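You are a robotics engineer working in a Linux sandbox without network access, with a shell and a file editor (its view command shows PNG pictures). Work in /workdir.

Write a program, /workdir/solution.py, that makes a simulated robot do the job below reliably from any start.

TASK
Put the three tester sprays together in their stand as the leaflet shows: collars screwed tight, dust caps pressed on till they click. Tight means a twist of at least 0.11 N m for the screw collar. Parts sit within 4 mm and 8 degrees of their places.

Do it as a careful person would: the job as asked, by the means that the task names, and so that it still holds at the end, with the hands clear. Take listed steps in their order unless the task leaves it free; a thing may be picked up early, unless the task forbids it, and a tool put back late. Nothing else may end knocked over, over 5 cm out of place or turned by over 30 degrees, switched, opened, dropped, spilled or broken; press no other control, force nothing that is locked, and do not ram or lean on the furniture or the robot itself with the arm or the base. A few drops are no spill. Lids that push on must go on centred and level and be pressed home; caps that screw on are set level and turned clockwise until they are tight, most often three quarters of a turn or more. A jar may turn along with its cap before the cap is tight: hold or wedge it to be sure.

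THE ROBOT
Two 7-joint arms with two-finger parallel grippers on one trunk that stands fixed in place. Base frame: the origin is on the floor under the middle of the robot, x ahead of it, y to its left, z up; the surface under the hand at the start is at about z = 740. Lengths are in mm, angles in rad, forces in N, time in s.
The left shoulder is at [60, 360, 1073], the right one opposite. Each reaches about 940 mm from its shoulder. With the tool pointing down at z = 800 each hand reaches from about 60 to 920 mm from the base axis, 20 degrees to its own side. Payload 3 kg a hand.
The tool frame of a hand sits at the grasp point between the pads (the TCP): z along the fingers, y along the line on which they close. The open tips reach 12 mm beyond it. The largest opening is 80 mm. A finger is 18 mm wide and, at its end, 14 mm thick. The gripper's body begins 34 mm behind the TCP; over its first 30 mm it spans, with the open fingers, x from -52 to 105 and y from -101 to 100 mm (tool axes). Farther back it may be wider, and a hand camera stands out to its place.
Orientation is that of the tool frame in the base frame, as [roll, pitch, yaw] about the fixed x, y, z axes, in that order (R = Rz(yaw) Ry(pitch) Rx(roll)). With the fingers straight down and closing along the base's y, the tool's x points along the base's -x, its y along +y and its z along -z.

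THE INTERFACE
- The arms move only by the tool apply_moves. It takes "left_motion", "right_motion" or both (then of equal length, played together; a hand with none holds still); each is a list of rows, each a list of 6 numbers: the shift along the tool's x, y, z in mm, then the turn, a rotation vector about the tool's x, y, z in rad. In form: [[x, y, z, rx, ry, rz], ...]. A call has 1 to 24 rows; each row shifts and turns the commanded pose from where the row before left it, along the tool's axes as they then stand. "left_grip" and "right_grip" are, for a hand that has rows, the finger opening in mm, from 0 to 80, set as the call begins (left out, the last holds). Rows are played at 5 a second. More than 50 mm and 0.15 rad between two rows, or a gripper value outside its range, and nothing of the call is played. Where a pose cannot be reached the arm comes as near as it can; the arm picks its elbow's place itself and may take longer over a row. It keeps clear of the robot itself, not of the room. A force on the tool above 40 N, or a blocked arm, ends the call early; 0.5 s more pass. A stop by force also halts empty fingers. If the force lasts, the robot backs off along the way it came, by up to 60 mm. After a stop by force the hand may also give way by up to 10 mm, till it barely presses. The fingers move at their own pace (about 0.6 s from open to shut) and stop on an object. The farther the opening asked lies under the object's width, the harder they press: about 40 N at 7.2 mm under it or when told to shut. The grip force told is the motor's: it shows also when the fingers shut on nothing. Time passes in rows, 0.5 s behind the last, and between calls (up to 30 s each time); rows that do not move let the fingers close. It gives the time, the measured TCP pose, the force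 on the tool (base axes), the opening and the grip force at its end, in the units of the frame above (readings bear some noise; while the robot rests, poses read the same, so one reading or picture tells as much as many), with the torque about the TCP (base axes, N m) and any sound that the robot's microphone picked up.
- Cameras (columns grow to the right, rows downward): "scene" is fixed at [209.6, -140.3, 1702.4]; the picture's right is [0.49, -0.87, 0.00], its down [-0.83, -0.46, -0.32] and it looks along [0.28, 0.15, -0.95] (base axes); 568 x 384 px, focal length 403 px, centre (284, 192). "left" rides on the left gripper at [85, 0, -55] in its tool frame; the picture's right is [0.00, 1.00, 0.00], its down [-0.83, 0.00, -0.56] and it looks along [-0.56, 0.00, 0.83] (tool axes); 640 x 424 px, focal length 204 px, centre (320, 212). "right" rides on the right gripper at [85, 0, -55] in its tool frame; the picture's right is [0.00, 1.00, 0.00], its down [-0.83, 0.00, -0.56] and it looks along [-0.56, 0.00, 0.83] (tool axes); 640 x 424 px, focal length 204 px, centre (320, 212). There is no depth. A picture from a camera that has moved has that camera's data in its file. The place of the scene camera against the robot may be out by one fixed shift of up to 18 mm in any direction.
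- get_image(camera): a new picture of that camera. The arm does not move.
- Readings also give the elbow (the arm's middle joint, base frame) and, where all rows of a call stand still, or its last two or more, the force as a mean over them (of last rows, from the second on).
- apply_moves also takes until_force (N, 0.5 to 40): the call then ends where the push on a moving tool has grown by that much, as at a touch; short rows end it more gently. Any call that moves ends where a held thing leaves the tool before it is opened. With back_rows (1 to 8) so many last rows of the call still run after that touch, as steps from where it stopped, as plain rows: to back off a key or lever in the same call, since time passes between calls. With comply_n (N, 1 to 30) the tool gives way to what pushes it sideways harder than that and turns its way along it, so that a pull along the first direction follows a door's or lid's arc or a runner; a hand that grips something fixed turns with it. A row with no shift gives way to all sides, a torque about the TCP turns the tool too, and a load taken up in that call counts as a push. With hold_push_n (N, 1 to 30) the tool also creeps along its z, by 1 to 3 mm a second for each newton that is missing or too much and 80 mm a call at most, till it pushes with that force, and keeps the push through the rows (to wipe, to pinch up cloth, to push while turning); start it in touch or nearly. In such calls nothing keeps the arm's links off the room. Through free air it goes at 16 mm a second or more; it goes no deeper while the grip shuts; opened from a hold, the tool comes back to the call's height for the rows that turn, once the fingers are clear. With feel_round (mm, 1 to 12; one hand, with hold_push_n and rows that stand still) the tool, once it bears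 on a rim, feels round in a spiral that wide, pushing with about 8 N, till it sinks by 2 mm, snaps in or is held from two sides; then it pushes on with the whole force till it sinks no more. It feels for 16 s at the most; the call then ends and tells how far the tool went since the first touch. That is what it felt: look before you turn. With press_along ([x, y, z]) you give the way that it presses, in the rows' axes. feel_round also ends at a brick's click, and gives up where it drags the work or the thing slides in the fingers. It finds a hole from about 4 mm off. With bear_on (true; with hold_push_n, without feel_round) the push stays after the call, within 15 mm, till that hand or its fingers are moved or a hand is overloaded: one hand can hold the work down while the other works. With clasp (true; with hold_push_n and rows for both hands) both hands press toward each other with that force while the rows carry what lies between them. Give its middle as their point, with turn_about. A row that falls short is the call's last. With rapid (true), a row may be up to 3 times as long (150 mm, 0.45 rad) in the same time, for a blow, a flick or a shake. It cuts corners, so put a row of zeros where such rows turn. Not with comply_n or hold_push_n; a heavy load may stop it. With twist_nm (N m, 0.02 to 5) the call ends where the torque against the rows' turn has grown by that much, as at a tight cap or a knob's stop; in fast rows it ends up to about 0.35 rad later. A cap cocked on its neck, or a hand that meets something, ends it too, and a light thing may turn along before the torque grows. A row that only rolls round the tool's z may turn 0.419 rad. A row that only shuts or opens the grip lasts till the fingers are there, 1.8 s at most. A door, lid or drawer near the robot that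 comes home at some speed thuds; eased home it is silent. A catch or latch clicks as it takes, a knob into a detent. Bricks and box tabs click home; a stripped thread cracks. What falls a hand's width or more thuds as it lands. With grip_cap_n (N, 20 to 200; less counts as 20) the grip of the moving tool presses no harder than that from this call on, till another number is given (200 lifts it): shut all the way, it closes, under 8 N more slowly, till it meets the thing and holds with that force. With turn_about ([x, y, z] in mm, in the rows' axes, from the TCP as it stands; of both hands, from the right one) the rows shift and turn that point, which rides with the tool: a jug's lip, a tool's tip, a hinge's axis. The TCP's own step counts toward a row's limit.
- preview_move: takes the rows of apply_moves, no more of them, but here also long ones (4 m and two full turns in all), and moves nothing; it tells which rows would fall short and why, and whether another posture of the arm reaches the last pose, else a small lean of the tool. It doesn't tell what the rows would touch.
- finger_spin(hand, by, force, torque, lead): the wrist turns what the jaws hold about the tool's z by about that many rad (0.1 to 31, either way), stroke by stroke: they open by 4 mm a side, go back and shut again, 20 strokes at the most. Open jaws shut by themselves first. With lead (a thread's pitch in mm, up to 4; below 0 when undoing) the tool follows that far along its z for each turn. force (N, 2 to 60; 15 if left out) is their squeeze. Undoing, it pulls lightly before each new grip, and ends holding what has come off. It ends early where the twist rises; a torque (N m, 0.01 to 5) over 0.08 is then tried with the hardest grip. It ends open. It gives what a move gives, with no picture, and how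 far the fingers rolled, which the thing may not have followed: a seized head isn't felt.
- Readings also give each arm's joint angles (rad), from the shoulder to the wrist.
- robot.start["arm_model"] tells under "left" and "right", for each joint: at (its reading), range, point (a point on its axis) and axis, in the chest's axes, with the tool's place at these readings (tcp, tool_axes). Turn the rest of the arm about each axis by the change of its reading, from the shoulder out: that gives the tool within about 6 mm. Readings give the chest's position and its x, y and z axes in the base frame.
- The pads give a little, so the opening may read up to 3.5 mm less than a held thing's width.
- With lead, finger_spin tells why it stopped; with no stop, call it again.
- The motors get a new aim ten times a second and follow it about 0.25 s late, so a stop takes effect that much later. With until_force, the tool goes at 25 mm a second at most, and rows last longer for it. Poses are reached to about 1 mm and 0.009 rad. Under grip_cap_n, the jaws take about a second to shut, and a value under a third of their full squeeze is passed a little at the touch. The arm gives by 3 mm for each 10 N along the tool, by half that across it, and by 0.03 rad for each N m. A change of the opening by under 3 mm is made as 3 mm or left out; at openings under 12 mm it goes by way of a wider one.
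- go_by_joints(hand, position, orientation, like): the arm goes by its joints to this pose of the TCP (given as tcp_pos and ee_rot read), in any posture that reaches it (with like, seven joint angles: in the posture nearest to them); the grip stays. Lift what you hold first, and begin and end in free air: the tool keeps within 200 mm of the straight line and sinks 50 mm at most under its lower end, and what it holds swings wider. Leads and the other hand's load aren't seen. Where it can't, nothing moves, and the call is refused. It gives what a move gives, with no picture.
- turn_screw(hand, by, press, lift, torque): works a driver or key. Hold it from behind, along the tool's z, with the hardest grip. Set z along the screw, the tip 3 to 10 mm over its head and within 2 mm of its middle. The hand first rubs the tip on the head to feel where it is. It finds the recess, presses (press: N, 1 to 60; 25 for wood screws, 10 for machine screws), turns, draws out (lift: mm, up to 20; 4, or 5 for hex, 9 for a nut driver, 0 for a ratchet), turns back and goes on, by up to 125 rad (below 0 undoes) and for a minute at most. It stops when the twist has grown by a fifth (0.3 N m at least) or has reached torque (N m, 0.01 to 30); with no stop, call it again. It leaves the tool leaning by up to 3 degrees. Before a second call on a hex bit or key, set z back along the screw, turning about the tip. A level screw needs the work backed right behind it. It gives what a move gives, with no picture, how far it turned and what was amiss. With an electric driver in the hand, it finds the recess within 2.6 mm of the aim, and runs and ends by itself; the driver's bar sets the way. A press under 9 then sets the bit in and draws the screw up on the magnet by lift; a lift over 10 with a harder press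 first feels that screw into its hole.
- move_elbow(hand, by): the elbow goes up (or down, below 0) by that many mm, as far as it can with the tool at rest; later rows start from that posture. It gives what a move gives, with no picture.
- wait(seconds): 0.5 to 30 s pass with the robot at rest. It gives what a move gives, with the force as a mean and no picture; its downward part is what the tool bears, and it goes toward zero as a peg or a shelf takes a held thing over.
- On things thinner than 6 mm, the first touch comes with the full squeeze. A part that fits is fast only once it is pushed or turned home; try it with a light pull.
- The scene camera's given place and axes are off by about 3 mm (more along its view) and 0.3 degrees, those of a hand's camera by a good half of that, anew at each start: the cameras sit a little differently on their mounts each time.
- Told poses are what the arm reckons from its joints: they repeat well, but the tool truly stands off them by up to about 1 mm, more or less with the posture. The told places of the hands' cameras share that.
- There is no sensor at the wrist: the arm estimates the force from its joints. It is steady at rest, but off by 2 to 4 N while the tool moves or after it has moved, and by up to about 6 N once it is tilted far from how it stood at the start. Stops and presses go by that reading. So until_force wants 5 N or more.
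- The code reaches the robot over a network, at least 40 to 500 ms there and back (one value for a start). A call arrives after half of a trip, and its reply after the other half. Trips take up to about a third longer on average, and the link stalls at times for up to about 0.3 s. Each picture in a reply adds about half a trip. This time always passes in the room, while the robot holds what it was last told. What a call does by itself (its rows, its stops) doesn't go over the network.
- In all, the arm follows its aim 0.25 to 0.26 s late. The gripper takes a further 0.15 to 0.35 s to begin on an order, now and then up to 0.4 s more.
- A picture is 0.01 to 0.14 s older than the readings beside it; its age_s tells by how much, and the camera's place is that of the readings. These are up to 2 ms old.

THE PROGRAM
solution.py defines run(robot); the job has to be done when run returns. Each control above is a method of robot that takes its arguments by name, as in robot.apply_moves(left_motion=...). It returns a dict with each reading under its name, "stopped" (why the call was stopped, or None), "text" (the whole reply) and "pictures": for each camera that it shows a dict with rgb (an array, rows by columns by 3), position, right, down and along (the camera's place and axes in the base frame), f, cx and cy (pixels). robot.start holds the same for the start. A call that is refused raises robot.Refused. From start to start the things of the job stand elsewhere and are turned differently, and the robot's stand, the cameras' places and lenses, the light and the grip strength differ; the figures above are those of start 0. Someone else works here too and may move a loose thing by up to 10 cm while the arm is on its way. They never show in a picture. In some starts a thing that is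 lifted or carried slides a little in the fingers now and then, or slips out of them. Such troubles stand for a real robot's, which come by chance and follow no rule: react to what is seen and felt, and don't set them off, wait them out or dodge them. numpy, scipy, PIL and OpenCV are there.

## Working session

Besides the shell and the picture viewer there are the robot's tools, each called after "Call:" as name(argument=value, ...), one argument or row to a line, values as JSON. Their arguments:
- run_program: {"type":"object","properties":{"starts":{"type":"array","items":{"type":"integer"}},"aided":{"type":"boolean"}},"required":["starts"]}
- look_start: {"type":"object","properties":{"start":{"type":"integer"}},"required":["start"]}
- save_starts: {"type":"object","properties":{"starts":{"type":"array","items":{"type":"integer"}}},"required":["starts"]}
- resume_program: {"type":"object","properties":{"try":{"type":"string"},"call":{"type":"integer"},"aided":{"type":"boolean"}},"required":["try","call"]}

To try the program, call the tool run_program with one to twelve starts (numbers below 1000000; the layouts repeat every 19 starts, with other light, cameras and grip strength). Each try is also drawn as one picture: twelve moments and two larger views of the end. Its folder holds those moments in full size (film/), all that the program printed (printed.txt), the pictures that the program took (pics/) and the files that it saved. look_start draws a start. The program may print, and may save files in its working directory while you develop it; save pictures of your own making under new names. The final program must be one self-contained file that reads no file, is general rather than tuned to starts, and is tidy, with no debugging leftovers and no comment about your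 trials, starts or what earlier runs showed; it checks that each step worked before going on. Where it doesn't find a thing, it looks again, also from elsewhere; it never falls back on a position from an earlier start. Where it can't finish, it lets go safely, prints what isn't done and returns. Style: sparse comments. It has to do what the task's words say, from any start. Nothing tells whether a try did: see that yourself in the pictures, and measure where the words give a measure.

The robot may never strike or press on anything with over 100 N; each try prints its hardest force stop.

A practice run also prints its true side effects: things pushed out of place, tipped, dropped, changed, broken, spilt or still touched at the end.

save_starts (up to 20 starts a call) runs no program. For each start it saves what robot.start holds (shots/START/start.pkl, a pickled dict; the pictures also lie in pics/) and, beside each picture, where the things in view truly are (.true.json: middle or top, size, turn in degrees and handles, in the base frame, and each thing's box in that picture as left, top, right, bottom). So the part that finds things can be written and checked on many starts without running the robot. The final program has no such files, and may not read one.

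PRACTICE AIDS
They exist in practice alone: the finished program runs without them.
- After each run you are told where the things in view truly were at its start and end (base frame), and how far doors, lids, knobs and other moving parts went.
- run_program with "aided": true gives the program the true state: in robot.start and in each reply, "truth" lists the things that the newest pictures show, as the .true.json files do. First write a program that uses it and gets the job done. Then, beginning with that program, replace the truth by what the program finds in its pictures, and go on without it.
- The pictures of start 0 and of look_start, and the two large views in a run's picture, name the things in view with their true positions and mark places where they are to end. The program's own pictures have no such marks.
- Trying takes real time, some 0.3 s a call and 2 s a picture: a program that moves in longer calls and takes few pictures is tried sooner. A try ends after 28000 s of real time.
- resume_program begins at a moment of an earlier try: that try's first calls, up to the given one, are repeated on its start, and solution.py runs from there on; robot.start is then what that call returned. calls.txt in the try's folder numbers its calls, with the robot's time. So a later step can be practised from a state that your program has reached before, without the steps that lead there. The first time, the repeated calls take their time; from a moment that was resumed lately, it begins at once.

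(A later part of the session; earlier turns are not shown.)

View /workdir/runs/039_start68/film.png

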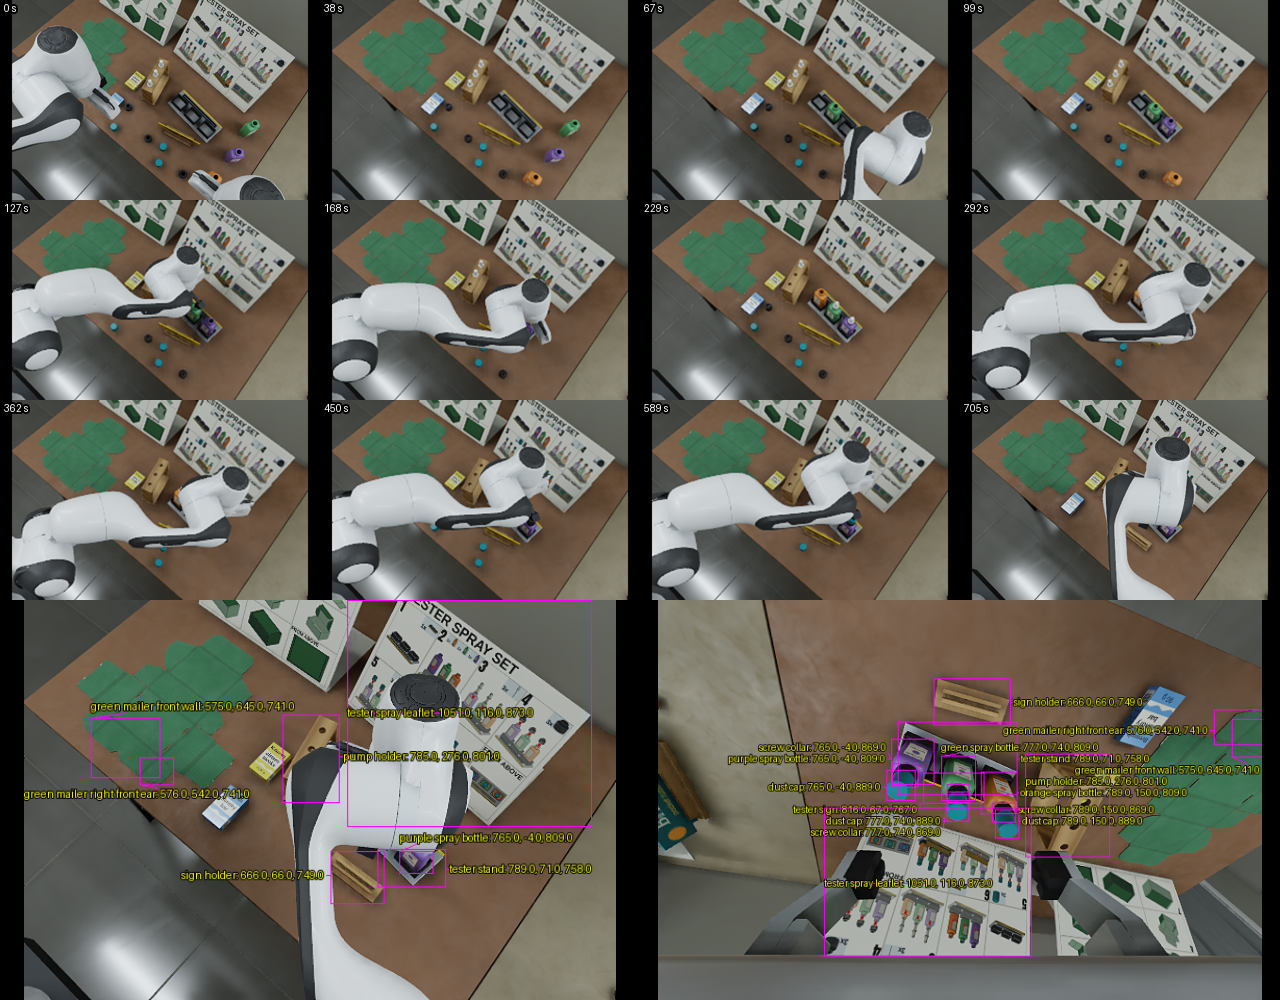

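```bash
cd /workdir && ls && cat build.sh && wc -l src/*.py && cat src/f_job.py
```

```text
ba.py
bad.pkl
bak
base_explore.py
build.sh
cal.py
cases.pkl
cs.py
data.py
det.py
drops.py
ed.py
ev1.pkl
ev1.py
ex2.py
exp.py
exp_drag.py
exp_drop.py
exp_fake.py
exp_head.py
exp_inj.py
exp_pinch.py
exp_stop.py
lay.py
layouts.txt
lf.py
lg.sh
lib.py
log.txt
mk_worlds.py
mont.py
mounts.pkl
moved.py
mv2.py
nat.py
o1
o2
ortho.py
ov.py
ov2.py
padmounts.pkl
pecks.py
pics
pk.py
pl.py
pl10.py
pl11.py
pl12.py
pl2.py
pl3.py
pl4.py
pl5.py
pl6.py
pl7.py
pl8.py
pl9.py
py.py
r2.py
r3.py
r4.py
res.py
res.sh
runs
rv.py
sc.py
sg.py
shots
show.py
sim.py
sim2.py
sim3.py
sim4.py
slides.py
solution.py
src
st.py
start0
sv.py
t1.py
t10.py
t11.py
t12.py
t2.py
t20.py
t3.py
t4.py
t5.py
t6.py
t7.py
t8.py
t9.py
top.py
tv.py
v
worlds.pkl
#!/bin/sh
cd /workdir; cat src/[a-y]_*.py > lib.py
if [ "$1" = final ]; then cp lib.py solution.py; else cat lib.py src/z_dev.py > solution.py; fi
   175 src/a_geometry.py
   235 src/b_vision.py
   201 src/c_search.py
   211 src/d_arm.py
   429 src/e_plan.py
   674 src/f_job.py
   128 src/z_dev.py
  2053 total


# ---------------------------------------------------------------- the job

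HIGH = TABLE + 305
PITCH = 3.0 / (2 * math.pi)
THREAD, WIND = 12.8, 0.25
REPEATS = 4
WANTED = {**dict.fromkeys(COLOURS, 1), 'pump holder': 1, 'stand': 1, 'sign': 1, 'leaflet': 2, 'cap': 3, 'collar': 3,
          'pump': 3}
# Two rounds of places to look from, for the left hand: x, y, yaw.
LOOKOUTS = (((400, 170, 0), (660, 170, 0), (560, 0, -1.05)), ((640, 300, -0.9), (720, 60, 0), (480, 20, 0.7)))
SUPPORTS = {'pump': COLOURS, 'collar': COLOURS, 'cap': ('collar',)}


class Job:
    def __init__(self, robot):
        self.arms = [Arm(robot, 'right'), Arm(robot, 'left')]
        self.scene = Scene(self.arms)
        self.errand, self.blocked, self.retries, self.reseats = None, None, 0, 0
        self.doubted, self.silent = set(), set()
        # Things that may have fallen, each with the pictures that show it since.
        self.astray = {}

    # -- getting about

    def held(self):
        return [t for arm in self.arms if arm.grasp for t in (arm.grasp.thing, *self.scene.riders(arm.grasp.thing))]

    def standing(self, but=None):
        held = self.held()
        return [thing for thing in self.scene.things if thing not in held and thing is not but]

    def route(self, arm, goal, grip=None):
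        """Goes up, across at the lowest height that is clear, and down."""
        cloud = self.scene.cloud(self.held())
        cloud = cloud[cloud[:, 2] > TABLE + 30]
        start, opening = arm.aim, max(arm.opening, grip or 0)
        if len(start.at_height(0).steps_to(goal.at_height(0), 14, 0.1)) < 2:
            return arm.move(goal, stride=25, rest=2, grip=grip)

        def clear(pose):
            load = arm.grasp and arm.grasp.load_at(pose.pos, pose.axes)
            return gaps(arm, pose, opening, cloud).min() > 14 and \
                (not load or load.pos[2] > TABLE + 45 and load_gap(load.copy(load.pos - 10 * UP), cloud) > 9)

        lowest = max(min(start.pos[2], goal.pos[2]), TABLE + 90) if self.scene.things else HIGH
        for height in np.arange(lowest, max(lowest, HIGH + 30) + 1, 12):
            over = arm.crossing(*(pose.at_height(max(height, pose.pos[2])) for pose in (start, goal)))
            if all(clear(pose) for pose in trace(over, 20, 0.2)):
                break
        if grip and gaps(arm, start, opening, cloud).min() < 8:
            arm.move(over[0])
        arm.move(*over, goal, rest=2, grip=grip)

    def park(self, arm):
        if not arm.parked:
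            self.route(arm, Pose((330, arm.sign * 580, 1080), arm.sign * 0.5))
            arm.parked = True

    def travel(self, arm, goal, grip=None):
        for other in self.arms:
            if other is not arm:
                self.park(other)
        arm.parked = False
        self.route(arm, goal, grip)

    def look_from(self, arm, pose, grip=None):
        self.travel(arm, pose, grip)
        return arm.look()

    def hover(self, arm, pose):
        """The pose raised by up to 45 mm, as far as the arm reaches."""
        raised = [pose.shifted(more * UP) for more in (45, 30, 15)]
        return next((high for high in raised if arm.reaches(high, 15)), raised[-1])

    def vantage(self, arm, pose):
        """A pose over the given one that is headed across it, as one heading leaves distances along it unsure."""
        cloud = self.scene.cloud(self.held())
        side = (1 if pose.yaw < arm.bearing(pose.pos) + 0.4 else -1) * (-1) ** self.retries
        swings = side * np.array([1.4, -1.4, 0.9, -0.9])
        for swing, more in itertools.product(swings, range(15 + 10 * self.retries, 140, 30)):
            turned = Pose(pose.pos + more * UP, pose.yaw + swing, pose.pitch * bool(arm.grasp))
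            if arm.reaches(turned, 15) and gaps(arm, turned, 80, cloud).min() > 14 and arm.swings(turned, pose):
                return turned
        return self.hover(arm, pose)

    # -- looking

    def look_around(self, lookouts):
        views = []
        for arm in sorted(self.arms, key=lambda arm: arm.parked):
            taken = [self.look_from(arm, Pose((x, arm.sign * y, HIGH), arm.sign * yaw), None if arm.grasp else 80)
                     for x, y, yaw in lookouts]
            if not arm.mount.any() and not arm.grasp:
                mount = calibrate(taken)
                arm.mount = arm.mount if mount is None else mount
                for view in taken:
                    view.remount(arm.mount)
            views += taken
        return views

    def survey(self):
        """Finds everything; looks again from other places for what doesn't show."""
        views = []
        for lookouts in LOOKOUTS:
            views += self.look_around(lookouts)
            missing = self.take_stock(views)
            if not missing:
                break
        self.scene.clutter = find_clutter(views, self.standing())
        # A thing that merely doesn't show now is looked for again when its turn comes.
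        for kind in missing:
            things = self.scene.all(kind)
            if len(things) < WANTED[kind] or any(self.astray.get(thing) == [] for thing in things):
                raise Trouble(f'a {kind} was not found')

    def take_stock(self, views):
        missing = []
        for kind, count in WANTED.items():
            lost = [thing for thing in self.standing() if thing.kind == kind and kind != 'leaflet'
                    and not thing.seated and not self.recognise(thing, views)]
            known = [thing for thing in self.standing() if thing not in lost and thing.base not in lost]
            new = count - len(self.scene.all(kind))
            if new and kind in PATTERNS:
                found = search(kind, new, views, known, ((650, 1100), (-300, 800)) if kind == 'leaflet' else BENCH)
                missing += [kind] * (new - len(found)) * (kind != 'leaflet')
                for thing in found:
                    self.add(thing)
                known += found
            for thing in lost:
                if self.find_again(thing, views, known):
                    known.append(thing)
                else:
                    missing.append(kind)
        return missing

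    def recognise(self, thing, views):
        """Finds a known thing where it was last, or else in a seat or hole that it may have fallen into."""
        scene = self.scene
        if thing.kind == 'pump' and thing.base:
            return True
        places = [thing] * (thing not in self.astray) + scene.open_seats(thing.kind)
        for place in places + scene.open_holes() * (thing.kind == 'pump'):
            seen = self.locate(thing, views, moves_of(place) + shifts(0.3 * UP), place)
            if seen:
                self.shift(thing, seen)
                thing.base = thing.base if place.seated else place.base
                scene.settle(thing)
                self.astray.pop(thing, None)
                return True
        return False

    def find_again(self, thing, views, known):
        """Searches the whole table for a thing that has been moved or has fallen."""
        if thing.kind not in BULKS:
            self.astray.pop(thing, None)
        found = thing.kind in PATTERNS and thing not in self.astray and search(thing.kind, 1, views, known)
        seen = found[0] if found else thing.kind in BULKS and search_fallen(thing.kind, views, known)
        if seen:
            self.shift(thing, seen)
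            self.doubted.discard(thing)
            if not found:
                self.astray[thing] = views
        return bool(seen)

    def examine(self, thing):
        """Sees from close by, and from two sides, how a thing has come to rest."""
        views = self.astray.pop(thing)
        middle, cloud = thing.world(BULKS[thing.kind][0] * UP), self.scene.cloud()
        arm = self.arms[int(middle[1] > 0)]
        for rise, back in itertools.product(range(80, 220, 15), (0, 50, 100, 150)):
            yaw = arm.bearing(middle) / 2
            over = Pose(middle + spin(yaw) @ [-back, 0, rise], yaw, back / 300)
            if arm.reaches(over, 15) and gaps(arm, over, 80, cloud).min() > 14:
                views = views + [self.look_from(arm, pose, 80) for pose in (self.vantage(arm, over), over)]
                seen = search_fallen(thing.kind, views, self.standing(but=thing), thing)
                if not seen:
                    raise Trouble(f'the {thing.kind} does not show from close by')
                self.shift(thing, seen)
                return self.scene.settle(thing)

    def add(self, thing):
        scene = self.scene
        scene.things.append(thing)
        if thing.kind == 'pump holder':
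            thing.axes = spin(wrap(thing.yaw + math.pi / 2, math.pi) - math.pi / 2)
            scene.things += scene.open_holes()
        if thing.kind == 'sign':
            thing.base = Thing('sign holder', thing.pos - 10 * UP, thing.yaw)
            scene.things.append(thing.base)
            scene.homes['sign holder'] = thing.base.copy()

    def shift(self, thing, to):
        """Notes that the thing, with all that rides on it, stands elsewhere."""
        if thing.kind in ('pump holder', 'sign'):
            to = to.copy(yaw=thing.yaw + wrap(to.yaw - thing.yaw, math.pi))
        if thing.kind == 'sign' and thing.base and not thing.seated:
            self.scene.relocate(thing.base, to.copy(to.pos - 10 * UP))
        self.scene.relocate(thing, to)

    def locate(self, thing, views, moves, place=None, latest=0.0):
        """The thing as the pictures show it near its known place, or near the one given; else None."""
        place = place or thing
        trial = place.copy()
        match = fit(trial, views, self.standing(but=thing), moves, limit=4)
        least = 0.28 if thing.kind == 'stand' else 0.4
        if match.points < 20 or match.share < least or match.latest < latest or norm(trial.pos - place.pos) > 14:
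            return None
        return trial if place.fallen else trial.copy([*trial.pos[:2], place.pos[2]], trial.yaw)

    def sight(self, thing, views, surely=False):
        """Refines where the thing stands. surely: it can't have gone, even if it doesn't show."""
        across = abs(views[0].hand.axes[:, 1] @ views[-1].hand.axes[:, 1]) < 0.7
        moves = moves_of(thing) + shifts((2 if across else 0.3) * UP)
        if not across and views[-1].hand.axes[2, 2] > -0.5:
            moves = sideways(views[-1])
        seen = self.locate(thing, views, moves, latest=0.3)
        if seen:
            self.shift(thing, seen)
        elif not surely:
            raise Trouble(f'the {thing.kind} is not where it was')

    def review(self, view):
        """Checks that the loose things near the hand still stand where they were seen."""
        things = self.standing()
        for thing in things:
            if not thing.base and thing not in self.doubted and norm(thing.pos - view.hand.pos) < 330:
                shown, share = view.presence(thing, things)
                if shown > 40 and share < 0.15:
                    self.doubted.add(thing)
                    raise Trouble(f'the {thing.kind} seems to have moved')

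    def check_stand(self):
        """Looks whether the caps and the sign still stand in their places, and whether the sign stands level."""
        arm, stand, sign = min(self.arms, key=lambda arm: arm.parked), self.scene.one('stand'), self.scene.one('sign')
        front = stand.pos + [-70, 0, 230]
        view = self.look_from(arm, Pose(front, arm.bearing(front) / 2), 80)
        self.sight(stand, [view], surely=True)
        for thing in self.scene.all('cap', 'sign'):
            shown, _ = view.presence(thing, self.standing())
            if shown > 40 and thing not in self.doubted and not self.locate(thing, [view], SLIDE):
                self.doubted.add(thing)
                thing.base = None
                raise Trouble(f'the {thing.kind} seems to have left its place')
        seen, moves = sign.copy(yaw=stand.yaw), SLIDE + shifts(2 * UP) + turns(0.002 * UP, 0.03 * sign.axes[:, 1])
        match = fit(seen, [view], self.standing(but=sign), moves, limit=4)
        sign.fast = match.points < 60 or abs(seen.axes[2, 0]) < 0.018

    def check_grasp(self, arm, view):
        """Sees how the load sits in the fingers, in which it may have slid."""
        grasp, held, (x, y, z) = arm.grasp, view.load, view.hand.axes.T
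        if not arm.holds():
            raise Trouble(f'the {held.kind} has left the hand')
        if held.kind == 'sign' or grasp.thing.fallen:
            return
        moves, trials = shifts(1.5 * z), []
        if held.kind != 'pump':
            moves += shifts(0.5 * x) + turns((0.015 if PARTS[held.kind].symmetry else 0.003) * y)
        for slide in range(0, 21, 5):
            view.carry(held.copy(held.pos - slide * UP))
            match = fit(view.load, [view], [], moves, about=view.load.local(view.hand.pos))
            trials.append((match.merit * (1 if slide else 2.5), match, view.load))
        _, match, load = max(trials, key=lambda trial: trial[0])
        unsure = 8 if held.kind == 'pump' else 3.5 if PARTS[held.kind].symmetry else 0
        if match.points > 30 and match.share > 0.4 and norm(load.pos - held.pos) > unsure:
            arm.grasp = Grasp(grasp.thing, view.hand.pos, view.hand.axes, load)
            if abs(arm.grasp.pitch - grasp.pitch) < 0.06:
                arm.grasp.pitch = grasp.pitch
        view.carry(arm.grasp.load_at(view.hand.pos, view.hand.axes))

    # -- handling

    def grip(self, plan):
        arm, thing, part = plan.arm, plan.thing, PARTS[plan.thing.kind]
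        line = plan.pick.axes[:, 1] @ thing.axes
        twist, clearance = heading(line), 55 if thing.fallen else part.height - part.grasp + 21
        hold = thing.local(plan.pick.pos)

        def pose(rise):
            yaw = plan.pick.yaw + wrap(heading(thing.axes @ line) - plan.pick.yaw)
            return Pose([*thing.world(hold)[:2], plan.pick.pos[2] + rise], yaw, plan.pick.pitch)
< truncated lines 390-450 >
....clicks
        if snug and thing.kind == 'collar':
            pump = next(under for under in self.scene.stack(goal.pos) if under.kind == 'pump')
            head = self.locate(pump, views, SLIDE + shifts(2 * UP)) or goal
            stroke = self.sink(arm, pose([*(head.pos - goal.pos)[:2], 0]), stroke, until=12)
        if goal.seated:
            self.sink(arm, pose(0), stroke)
        elif not arm.lower(stroke + 12, 6, gentle=24):
            raise Trouble(f'the {thing.kind} did not reach the table')
        if thing.kind == 'sign':
            self.draw_back(arm)
        self.scene.relocate(thing, goal.copy())
        if snug and thing.kind == 'collar':
            self.screw(arm)
        else:
            self.let_go(arm)
            thing.fast = arm.clicks > clicks
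        if not thing.fast:
            view = arm.look()
            if not self.locate(thing, [view], sideways(view)):
                self.astray[thing] = []
                raise Trouble(f'the {thing.kind} is not where it was set down')
        self.scene.settle(thing)

    def sink(self, arm, seated, rise, until=None):
        """Lowers the load home, or until it is that far over it.

        Where it stops on a rim, lifts it and tries the likeliest other spot."""
        kind = arm.grasp.thing.kind
        foot, part = arm.grasp.foot, PARTS[kind]
        offsets = np.c_[spots(*[np.linspace(-5, 5, 41) * part.slack] * 2), np.zeros(41 ** 2)]
        spread = (np.linalg.norm(offsets, axis=1) / part.slack) ** 2
        fresh = np.exp(-spread / 2) + 0.04 * np.exp(-spread / 12)
        belief, rim, drift = fresh, None, np.zeros(3)
        for _ in range(4 if kind in COLOURS else 40):
            best = offsets[cv2.GaussianBlur(belief.reshape(41, 41), (0, 0), 2.5).argmax()]
            arm.trim(seated.shifted(best - drift + rise * UP), foot, within=max(0.35, part.slack / 3))
            touched = arm.lower(rise - until, 6, gentle=12) if until else arm.lower(rise + 10, 6, gentle=19)
            at = arm.pos + arm.axes @ foot - seated.pos - seated.axes @ foot
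            if not touched if until else touched and at[2] < part.play:
                return at[2]
            if not touched:
                break
            if rim is None or abs(at[2] - rim) > 3:
                belief, rim = fresh, at[2]
            belief = belief * (1 - 0.9 * np.exp(-(np.linalg.norm((offsets - at)[:, :2], axis=1) / part.slack) ** 4))
            drift = (drift + 0.5 * (at - best) * [1, 1, 0]).clip(-1.5, 1.5)
            rise = at[2] + 3 if at[2] < 60 else part.stroke
            arm.move(arm.aim.shifted((rise - at[2] + 0.5) * UP))
        if kind in COLOURS:
            # The rim has swung it in the fingers by now.
            self.set_down(arm, self.scene.bare_pose(arm))
        raise Trouble(f'the {kind} did not reach its place')

    def draw_back(self, arm):
        """Draws the sign against its slot's near end: the far end may lie on the lip without being felt."""
        arm.follow(arm.aim.steps_to(arm.aim.shifted(spin(arm.aim.yaw) @ [2.5, 0, 1]), 0.7, 1), until_force=5)
        arm.lower(8, 6, gentle=8)

    def set_down(self, arm, pose):
        """Lowers the load onto the table at about that pose, to be looked at afresh."""
        thing = arm.grasp.thing
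        if norm((pose.pos - arm.aim.pos)[:2]) > 3:
            self.travel(arm, pose.shifted(30 * UP))
        arm.lower(arm.pos[2] - pose.pos[2] + 30, 6, gentle=45)
        self.scene.relocate(thing, arm.grasp.load_at(arm.pos, arm.axes))
        self.astray[thing] = []
        self.let_go(arm)

    def let_go(self, arm):
        grasp, thing = arm.grasp, arm.grasp.thing
        part, load = PARTS[thing.kind], grasp.load_at(arm.pos, arm.axes)
        if not thing.fallen:
            self.scene.relocate(thing, thing.copy([*load.pos[:2], thing.pos[2]], load.yaw))
        arm.grasp = None
        arm.set_grip(free_width(thing, grasp.twist))
        arm.move(arm.aim.shifted((part.height - part.grasp + 34) * UP), stride=20, rest=2)

    def screw(self, arm):
        """Turns the held collar clockwise, stroke by stroke, until it is tight, and lets go."""
        grasp, collar, start = arm.grasp, arm.grasp.thing, arm.pose
        top = self.scene.seat('collar', 0).pos[2]
        turned = (top - collar.pos[2]) / PITCH
        axis = grasp.load_at(start.pos, start.axes).pos + (0.8 + PITCH * turned) * UP
        low, high = self.scene.free_turn(arm, start.shifted(-6 * UP), 44)

        def pose(angle, yaw):
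            return grasp.pose_for(axis - PITCH * min(angle, 14) * UP, yaw)

        def stroke(angle):
            poses, done = [], 0
            while done < angle:
                done = min(angle, done + (0.14 if turned + done < 11.6 else 0.06))
                poses.append(pose(turned + done, arm.aim.yaw - done))
            return poses

        try:
            for _ in range(12):
                before = arm.aim.yaw
                stopped = arm.follow(stroke(before - low - WIND), twist_nm=0.3)
                turned += before - arm.aim.yaw
                arm.follow(stroke(WIND * bool(stopped)), rest=3)
                turned += WIND * bool(stopped)
                wound = arm.torque
                arm.set_grip(44)
                # The torque reading strays, so it counts only once the thread can have run out.
                if wound - arm.torque > 0.17 and turned > THREAD + (not stopped):
                    collar.fast = True
                    # The bottle has wedged in its pocket: turn it straight again.
                    arm.set_grip(0)
                    return arm.move(Pose(arm.aim.pos + 0.5 * UP, arm.aim.yaw + 0.11), rest=1)
                if turned > 20:
                    break
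                arm.roll(high)
                arm.trim(pose(turned, high), grasp.foot, within=0.8)
                arm.set_grip(0)
            raise Trouble('the collar does not get tight')
        finally:
            collar.pos[2] = top - min(PITCH * turned, 6)
            self.let_go(arm)

    def tighten(self, collar):
        plan = self.scene.plan(collar, collar)
        if not plan:
            raise Trouble('no way to reach a loose collar')
        self.grip(plan)
        self.screw(plan.arm)

    def press(self, cap):
        """Presses the cap on with the shut fingertips until it clicks."""
        arm = min(self.arms, key=lambda arm: norm(arm.pos - cap.pos))
        if norm(arm.pos - cap.pos) > 90:
            plan = self.scene.plan(cap, cap)
            if not plan:
                raise Trouble('no way to reach a loose cap')
            arm = plan.arm
            self.sight(cap, [self.look_from(arm, plan.pick.shifted(44 * UP), 40)])
        above, clicks = Pose(cap.pos + 52 * UP, arm.aim.yaw), arm.clicks
        arm.set_grip(0)
        arm.move(above, stride=15, rest=1)
        for force in (18, 28):
            arm.lower(22, force, gentle=18)
            arm.move(above, stride=10)
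            cap.fast = arm.clicks > clicks
            if cap.fast:
                return
        self.silent.add(cap)

    def carry(self, plan):
        self.pick(plan)
        self.place(plan)

    def drag(self, bottle):
        """Slides a fallen bottle out of a tight place; tells whether there was a way."""
        way = self.scene.plan_drag(bottle)
        if not way:
            return False
        arm, poses, goal = way
        before = bottle.pos
        self.travel(arm, poses[0].shifted(25 * UP), 45)
        if arm.lower(35, 6, gentle=20):
            arm.follow([pose.at_height(arm.aim.pos[2]) for pose in trace(poses, 6, 0.08)], hold_push_n=8)
            arm.resync()
            self.scene.relocate(bottle, goal)
        arm.move(arm.aim.shifted(50 * UP), stride=20, rest=2)
        self.astray[bottle] = []
        self.examine(bottle)
        if norm(bottle.pos - before) < 10:
            raise Trouble(f'the {bottle.kind} does not slide')
        return True

    def push_sign(self):
        push = self.scene.plan_push()
        if not push:
            return False
        arm, start, end = push
        sign = self.scene.one('sign')
        views = [self.look_from(arm, start.shifted(70 * UP), 60)]
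        self.sight(sign, views)
        if arm.lower(70, 8, gentle=20):
            raise Trouble('the hand touched something behind the sign')
        arm.follow(start.steps_to(end, 3, 0.04), until_force=10)
        arm.move(arm.aim.shifted(spin(end.yaw) @ [4, 0, 0]), rest=1)
        arm.move(arm.aim.shifted(70 * UP), stride=20, rest=2)
        pushed = end.pos - start.pos + spin(start.yaw) @ [6, 0, 0]
        self.shift(sign, sign.copy(sign.pos + pushed, sign.yaw + end.yaw - start.yaw))
        self.sight(sign, [arm.look()])
        return True

    # -- what comes next

    def free(self, thing):
        """Moves the thing to an easy place, or first the pump holder out of its way; tells whether it could."""
        scene = self.scene
        plan = scene.plan_aside(thing)
        if cost_of(plan) > 1.5 * EASY and 'pump holder' not in scene.homes:
            room = scene.plan_room(thing)
            if room:
                scene.homes['pump holder'], self.blocked = room.thing.copy(), thing
                plan = room
        if plan:
            self.carry(plan)
        return bool(plan)

    def next_parts(self):
        """The parts that the leaflet calls for now, each with its seat."""
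        scene = self.scene
        bottles = sorted(scene.loose(*COLOURS), key=lambda bottle: (bottle.fallen, -bottle.pos[0]))
        if bottles:
            return [(bottle, scene.seat(bottle.kind, COLOURS.index(bottle.kind))) for bottle in bottles[:1]]
        for kind in ('pump', 'collar', 'cap'):
            if scene.loose(kind):
                return [(thing, scene.open_seats(kind)[0]) for thing in scene.loose(kind)]
        return [(sign, scene.seat('sign', 0)) for sign in scene.loose('sign')]

    def step(self):
        """Does the next thing; tells whether there was any left."""
        scene = self.scene
        if self.held():
            self.place(self.errand)
            return True
        for thing in scene.all('collar', 'cap'):
            if thing.seated and not thing.fast and thing not in self.silent:
                (self.tighten if thing.kind == 'collar' else self.press)(thing)
                return True
        for thing in scene.all(*BULKS):
            if thing in self.astray:
                self.examine(thing)
                return True
            if thing.fallen and (self.free(thing) or thing.kind in COLOURS and self.drag(thing)):
                return True
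        if self.blocked:
            thing, self.blocked = self.blocked, None
            return self.free(thing) or True
        if 'pump holder' in scene.homes:
            plan = scene.plan(scene.one('pump holder'), scene.homes['pump holder'])
            if plan:
                self.carry(plan)
                del scene.homes['pump holder']
                return True
        if scene.loose(*COLOURS):
            awkward = filter(scene.awkward, scene.loose('collar', 'cap'))
            if any(self.free(thing) for thing in sorted(awkward, key=lambda thing: cost_of(scene.plan_aside(thing)))):
                return True
        parts = self.next_parts()
        if not parts:
            self.check_stand()
            sign = scene.one('sign')
            plan = not sign.fast and self.reseats < 2 and scene.plan(sign, scene.seat('sign', 0))
            if plan:
                self.reseats += 1
                self.carry(plan)
            return bool(plan)
        plans = [scene.plan(thing, seat) for thing, seat in parts if PARTS[thing.kind].symmetry or not thing.fallen]
        plan = min(plans, key=cost_of, default=None)
        if cost_of(plan) > 1.5 * EASY:
            thing = plan.thing if plan else parts[0][0]
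            if thing.kind == 'sign' and self.push_sign():
                return True
            if thing.kind not in ('sign', 'pump') and not thing.fallen and self.free(thing):
                return True
        if not plan:
            raise Trouble(f'no way to take the {parts[0][0].kind} to its place')
        self.carry(plan)
        return True

    def withdraw(self, arm):
        """Takes the hand up and clear of whatever it was at."""
        if arm.parked:
            return
        arm.resync()
        arm.follow([])
        grasp = arm.grasp
        if grasp and not arm.holds():
            self.astray[grasp.thing] = []
            if arm.opening > 8:
                # The fingers have caught it by its neck.
                part, load = PARTS[grasp.thing.kind], grasp.load_at(arm.pos, arm.axes)
                grasp.foot -= (part.height - part.grasp) * load.axes[:, 2] @ arm.axes
                self.set_down(arm, self.scene.bare_pose(arm))
            arm.grasp = None
        if not arm.grasp:
            arm.set_grip(arm.opening + 12)
        arm.follow(arm.aim.steps_to(arm.aim.shifted(np.clip(HIGH - arm.pos[2], 0, 170) * UP), 20, 1), rest=2)
        arm.resync()

    def work(self):
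        """Works through the steps, looking anew after each trouble, until the same one keeps coming."""
        steps, troubles = iter(range(90)), collections.Counter()
        while max(troubles.values(), default=0) < REPEATS and sum(troubles.values()) < 5 * REPEATS:
            try:
                if troubles:
                    for arm in self.arms:
                        self.withdraw(arm)
                # A load held from the side would swing too wide on the way round the table.
                if not any(arm.grasp and abs(arm.grasp.pitch) > 0.3 for arm in self.arms):
                    self.survey()
                for _ in steps:
                    if not self.step():
                        break
                    self.retries = 0
                return
            except Trouble as trouble:
                print(f'Trouble: {trouble}.')
                troubles[str(trouble)] += 1
                self.retries += 1

    def undone(self):
        scene = self.scene
        counts = {kind: count - sum(t.seated and (t.fast or kind in (*COLOURS, 'pump')) for t in scene.all(kind))
                  for kind, count in WANTED.items() if kind in PARTS and kind != 'pump holder'}
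        return [f'{count} x {kind}' for kind, count in counts.items() if count] + \
            ['the pump holder back in its place'] * ('pump holder' in scene.homes)

    def retire(self, arm):
        if arm.grasp:
            self.set_down(arm, self.scene.bare_pose(arm))
        self.park(arm)

    def run(self):
        self.work()
        for arm in sorted(self.arms, key=lambda arm: arm.parked):
            for last_step in (self.withdraw, self.retire):
                try:
                    last_step(arm)
                except Trouble as trouble:
                    print(f'Trouble: {trouble}.')
        print('Not done: ' + ', '.join(self.undone()) if self.undone() else 'All parts are in place.')


def run(robot):
    Job(robot).run()
```

```bash
cd /workdir && cat src/d_arm.py && sed -n 278,345p src/f_job.py
```

```text
# ---------------------------------------------------------------- arms

class Trouble(Exception):
    """Something went wrong that a new look and another try may mend."""


class Pose:
    """The tool pointing down, headed along yaw (not wrapped) and pitched about the line on which it closes."""

    def __init__(self, pos, yaw=0.0, pitch=0.0):
        self.pos, self.yaw, self.pitch = np.array(pos, float), yaw, pitch
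        c, s = math.cos(pitch), math.sin(pitch)
        self.axes = spin(yaw) @ np.array([[-c, 0, s], [0, 1, 0], [-s, 0, -c]])

    def shifted(self, by):
        return Pose(self.pos + by, self.yaw, self.pitch)

    def at_height(self, z):
        return self.shifted((z - self.pos[2]) * UP)

    def steps_to(self, other, length, angle):
        swing = math.hypot(other.yaw - self.yaw, other.pitch - self.pitch)
        n = math.ceil(max(norm(other.pos - self.pos) / length, swing / angle) - 1e-6)
        return [Pose(self.pos + k * (other.pos - self.pos), self.yaw + k * (other.yaw - self.yaw),
                     self.pitch + k * (other.pitch - self.pitch)) for k in np.arange(1, n + 1) / max(n, 1)]


def trace(corners, length, angle):
    return [pose for a, b in zip(corners, corners[1:]) for pose in a.steps_to(b, length, angle)]


class Grasp:
    """How a thing sits in the hand: its foot in tool axes, the pitch that sets it upright, its yaw less the hand's."""

    def __init__(self, thing, pos, axes, seen=None):
        seen = seen or thing
        self.thing, self.foot = thing, (seen.pos - pos) @ axes
        inside = axes.T @ seen.axes
        self.pitch = math.atan2(-inside[0, 2], -inside[2, 2])
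        level = Pose(pos, 0, self.pitch).axes @ inside
        self.twist = math.atan2(level[1, 0], level[0, 0])

    def pose_for(self, foot, yaw):
        pose = Pose(foot, yaw, self.pitch)
        return pose.shifted(-pose.axes @ self.foot)

    def load_at(self, pos, axes):
        inside = Pose(pos, 0, self.pitch).axes.T @ spin(self.twist)
        return Thing(self.thing.kind, pos + axes @ self.foot, axes=axes @ inside)


UPPER_ARM, FOREARM, WRIST_BACK, WRIST_SIDE, FOREARM_KINK = 326.6, 392.8, 207.0, 88.0, 0.212


def rows_between(pos, axes, poses):
    rows = []
    for pose in poses:
        rows.append([*((pose.pos - pos) @ axes), *Rotation.from_matrix(axes.T @ pose.axes).as_rotvec()])
        pos, axes = pose.pos, pose.axes
    return [[float(value) for value in row] for row in rows]


class Arm:
    def __init__(self, robot, side):
        self.robot, self.side, self.sign = robot, side, 1 if side == 'left' else -1
        model = robot.start['arm_model'][side]
        self.shoulder = np.array(robot.start['chest position']) + model['point'][1]
        roll_sign = np.sign(model['axis'][6][2])
        self.roll_range = sorted(roll_sign * np.array(model['range'][6]))
        self.mount, self.grasp, self.parked, self.clicks = np.zeros(6), None, False, 0
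        self.read(robot.start)
        eye, axes = camera_frame(robot.start['pictures'][side])
        self.tool_from_camera = (self.pos - eye) @ axes, axes.T @ self.axes
        self.aim = Pose(self.pos, self.bearing(self.pos) + roll_sign * model['at'][6])
        self.resync()

    def read(self, reply):
        self.pos = np.array(reply[self.side + '_tcp_pos'], float)
        self.axes = Rotation.from_euler('xyz', reply[self.side + '_ee_rot']).as_matrix()
        self.opening = reply[self.side + '_opening']
        self.torque = reply[self.side + '_moment'][2]

    def listen(self, reply):
        self.clicks += bool(re.search('heard.*(snap|click)', reply.get('text', '')))

    @property
    def pose(self):
        yaw = self.aim.yaw + wrap(heading(self.axes[:, 1]) - self.aim.yaw)
        return Pose(self.pos, yaw, math.atan2(self.axes[:, 2] @ spin(yaw)[:, 0], -self.axes[2, 2]))

    def resync(self):
        self.aim, self.aim_axes = self.pose, self.axes

    def bearing(self, pos):
        return math.atan2(*(pos - self.shoulder)[1::-1])

    def posture(self, pose):
        """With the elbow up: wrist, forearm's direction, room to full stretch (mm) and to the roll's ends (rad)."""
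        z = pose.axes[:, 2]
        wrist = back = pose.pos - WRIST_BACK * z
        for _ in range(4):
            way = wrist - self.shoulder
            span = norm(way)
            bend = math.acos(np.clip((span ** 2 + FOREARM ** 2 - UPPER_ARM ** 2) / (2 * span * FOREARM), -1, 1))
            slope = math.asin(way[2] / span) - bend - FOREARM_KINK
            forearm = spin(self.bearing(wrist)) @ [math.cos(slope), 0, math.sin(slope)]
            outward = forearm - (forearm @ z) * z
            outward /= norm(outward)
            wrist = back - WRIST_SIDE * outward
        plain = pose.yaw - self.bearing(pose.pos)
        roll = plain + wrap(math.atan2(-outward @ pose.axes[:, 1], -outward @ pose.axes[:, 0]) - plain)
        slack = UPPER_ARM + FOREARM - norm(wrist - self.shoulder)
        return wrist, forearm, slack, min(roll - self.roll_range[0], self.roll_range[1] - roll)

    def reaches(self, pose, spare=6.0):
        _, _, slack, roll_room = self.posture(pose)
        return slack > spare and roll_room > 0.12

    def swings(self, start, end):
        """Whether the arm reaches all poses on the way between two, a little higher up."""
        return all(self.reaches(pose.shifted(50 * UP), 0) for pose in start.steps_to(end, 80, 0.3))

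    def crossing(self, start, end):
        """The corners of a way between two poses, bent toward the shoulder if the straight one is out of reach."""
        middle = Pose((start.pos + end.pos) / 2, (start.yaw + end.yaw) / 2, (start.pitch + end.pitch) / 2)
        inward = -spin(self.bearing(middle.pos))[:, 0]
        ways = [[start, end]] + [[start, middle.shifted(by * inward), end] for by in (40, 80, 120)]
        return next((way for way in ways if all(self.posture(pose)[2] > 0 for pose in trace(way, 40, 0.2))), ways[0])

    def follow(self, poses, rest=0, grip=None, **options):
        """Plays the poses as rows; returns why they were stopped, if they were."""
        if grip is not None:
            options[self.side + '_grip'] = float(np.clip(grip, 0, 80))
        poses = poses + [(poses or [self.aim])[-1]] * rest or [self.aim]
        for first in range(0, len(poses), 24):
            path = [self.aim, *poses[first:first + 24]]
            rows = rows_between(self.aim.pos, self.aim_axes, path[1:])
            try:
                reply = self.robot.apply_moves(**{self.side + '_motion': rows}, **options)
            except self.robot.Refused as refusal:
                raise Trouble(f'a move of the {self.side} arm was refused: {refusal}')
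            self.read(reply)
            self.listen(reply)
            stopped = reply['stopped']
            self.aim = self.nearest_on(path) if stopped else path[-1]
            self.aim_axes = self.aim.axes
            if stopped:
                if 'measured one' in stopped:
                    self.resync()
                return stopped
        return None

    def nearest_on(self, path):
        fine = [path[0], *trace(path, 0.2, 0.004)]
        return min(fine, key=lambda pose: norm(pose.pos - self.pos) + 100 * norm(pose.axes - self.axes))

    def move(self, *corners, stride=45.0, rest=0, grip=None):
        """Goes through free air, from corner to corner."""
        poses, last = [], self.aim
        for corner in corners:
            steps = last.steps_to(corner, stride, 0.14)
            poses += [last] * bool(poses and steps) + steps
            last = corner
        stopped = self.follow(poses, rest, grip)
        if stopped:
            raise Trouble(f'the {self.side} arm was stopped: {stopped}')
        missed = norm(self.pos - self.aim.pos)
        if rest and missed > 2:
            self.resync()
            if missed > 15:
                raise Trouble(f'the {self.side} arm fell short')

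    def roll(self, yaw):
        """Turns the upright tool about itself."""
        if self.follow(self.aim.steps_to(Pose(self.aim.pos, yaw), 1, 0.4), rest=1):
            raise Trouble(f'the {self.side} hand was stopped while turning')

    def trim(self, goal, foot=(0, 0, 0), within=0.5):
        """Nudges the hand until the point foot (tool axes) stands as it would in the goal pose."""
        for share in (1, 0.6):
            off = goal.pos + goal.axes @ foot - self.pos - self.axes @ foot
            swing = goal.yaw - self.pose.yaw
            if norm(off * [1, 1, 0.3]) < within and abs(swing) + abs(goal.pitch - self.aim.pitch) < within / 80:
                return
            self.move(Pose(self.aim.pos + share * off, self.aim.yaw + share * swing, goal.pitch), stride=15, rest=1)

    def lower(self, by, force, gentle=0.0):
        """Goes straight down, the last part slowly, until the push has grown by force; tells whether it has."""
        slow = self.aim.shifted(-max(by - gentle, 0) * UP)
        poses = self.aim.steps_to(slow, max(5.0, by / 10), 1) + slow.steps_to(self.aim.shifted(-by * UP), 2.5, 1)
        stopped = self.follow(poses, until_force=force)
        if stopped and 'as much as was asked' not in stopped:
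            raise Trouble(f'the {self.side} arm was stopped: {stopped}')
        return bool(stopped)

    def holds(self):
        return PARTS[self.grasp.thing.kind].fills(self.opening, self.grasp.twist)

        self.follow([], grip=opening)

    def look(self):
        reply = self.robot.get_image(camera=self.side)
        self.listen(reply)
        picture = reply['pictures'][self.side]
        (eye, axes), (shift, swing) = camera_frame(picture), self.tool_from_camera
        self.pos, self.axes = eye + axes @ shift, axes @ swing
        load = self.grasp and self.grasp.load_at(self.pos, self.axes)
        return View(picture, self.pos, self.axes, self.opening, self.mount, load)
        hold = thing.local(plan.pick.pos)

        def pose(rise):
            yaw = plan.pick.yaw + wrap(heading(thing.axes @ line) - plan.pick.yaw)
            return Pose([*thing.world(hold)[:2], plan.pick.pos[2] + rise], yaw, plan.pick.pitch)

        views = [self.look_from(arm, self.vantage(arm, pose(clearance)), open_width(thing, twist))]
        self.sight(thing, views)
        self.review(views[0])
        views.append(self.look_from(arm, pose(clearance)))
        self.sight(thing, views)
        arm.trim(pose(clearance), within=1.3)
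        if arm.lower(arm.pos[2] - pose(0).pos[2], 8):
            raise Trouble(f'the hand touched something on its way down to the {thing.kind}')
        arm.set_grip(0)
        if not part.fills(arm.opening, twist):
            self.astray[thing] = []
            raise Trouble(f'the fingers missed the {thing.kind}')
        arm.grasp = Grasp(thing, arm.pos, arm.axes)
        arm.grasp.foot[1] = 0
        if part.symmetry == math.pi:
            arm.grasp.twist = wrap(round(arm.grasp.twist / (math.pi / 2)) * math.pi / 2)

    def pick(self, plan):
        arm, thing = plan.arm, plan.thing
        self.grip(plan)
        self.errand, thing.base, thing.fast = plan, None, False
        arm.move(arm.aim.shifted((120 if thing.kind == 'pump' and not thing.fallen else 30) * UP), stride=20)

    def sight_goal(self, goal, views):
        """Where the load's foot is to go, by what it is to stand on."""
        if not goal.seated:
            return goal
        self.sight(self.scene.one('stand'), views)
        goal = self.scene.seat(goal.kind, goal.index)
        for under in self.scene.stack(goal.pos):
            if under.kind in SUPPORTS.get(goal.kind, ()):
                if len(views) > 1:
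                    self.sight(under, views, surely=True)
                goal.pos[:2] = under.pos[:2]
        return goal

    def place(self, plan):
        """Brings the load to its goal and sets it down."""
        arm, thing, goal, part = plan.arm, plan.thing, plan.goal, PARTS[plan.thing.kind]
        if thing.fallen and not goal.seated:
            return self.set_down(arm, plan.place)
        goal = self.scene.seat(thing.kind, goal.index) if goal.seated else goal
        yaw = self.scene.plan_place(arm, goal)
        if yaw is None:
            raise Trouble(f'there is no room to set the {thing.kind} down')
        twist, stroke = yaw - goal.yaw, part.stroke if goal.seated else 20
        lead = goal.axes @ [0, -25, 0] * (thing.kind == 'sign')

        def pose(offset):
            return arm.grasp.pose_for(goal.pos + offset, yaw + wrap(goal.yaw + twist - yaw))

        snug = goal.seated and thing.kind in SUPPORTS
        views = [self.look_from(arm, (self.vantage if snug else self.hover)(arm, pose(lead + stroke * UP)))]
        self.check_grasp(arm, views[0])
        goal = self.sight_goal(goal, views)
        self.review(views[0])
        views.append(self.look_from(arm, pose(lead + stroke * UP)))
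        self.check_grasp(arm, views[1])
        goal = self.sight_goal(goal, views)
        clicks = arm.clicks
        if snug and thing.kind == 'collar':
            pump = next(under for under in self.scene.stack(goal.pos) if under.kind == 'pump')
```

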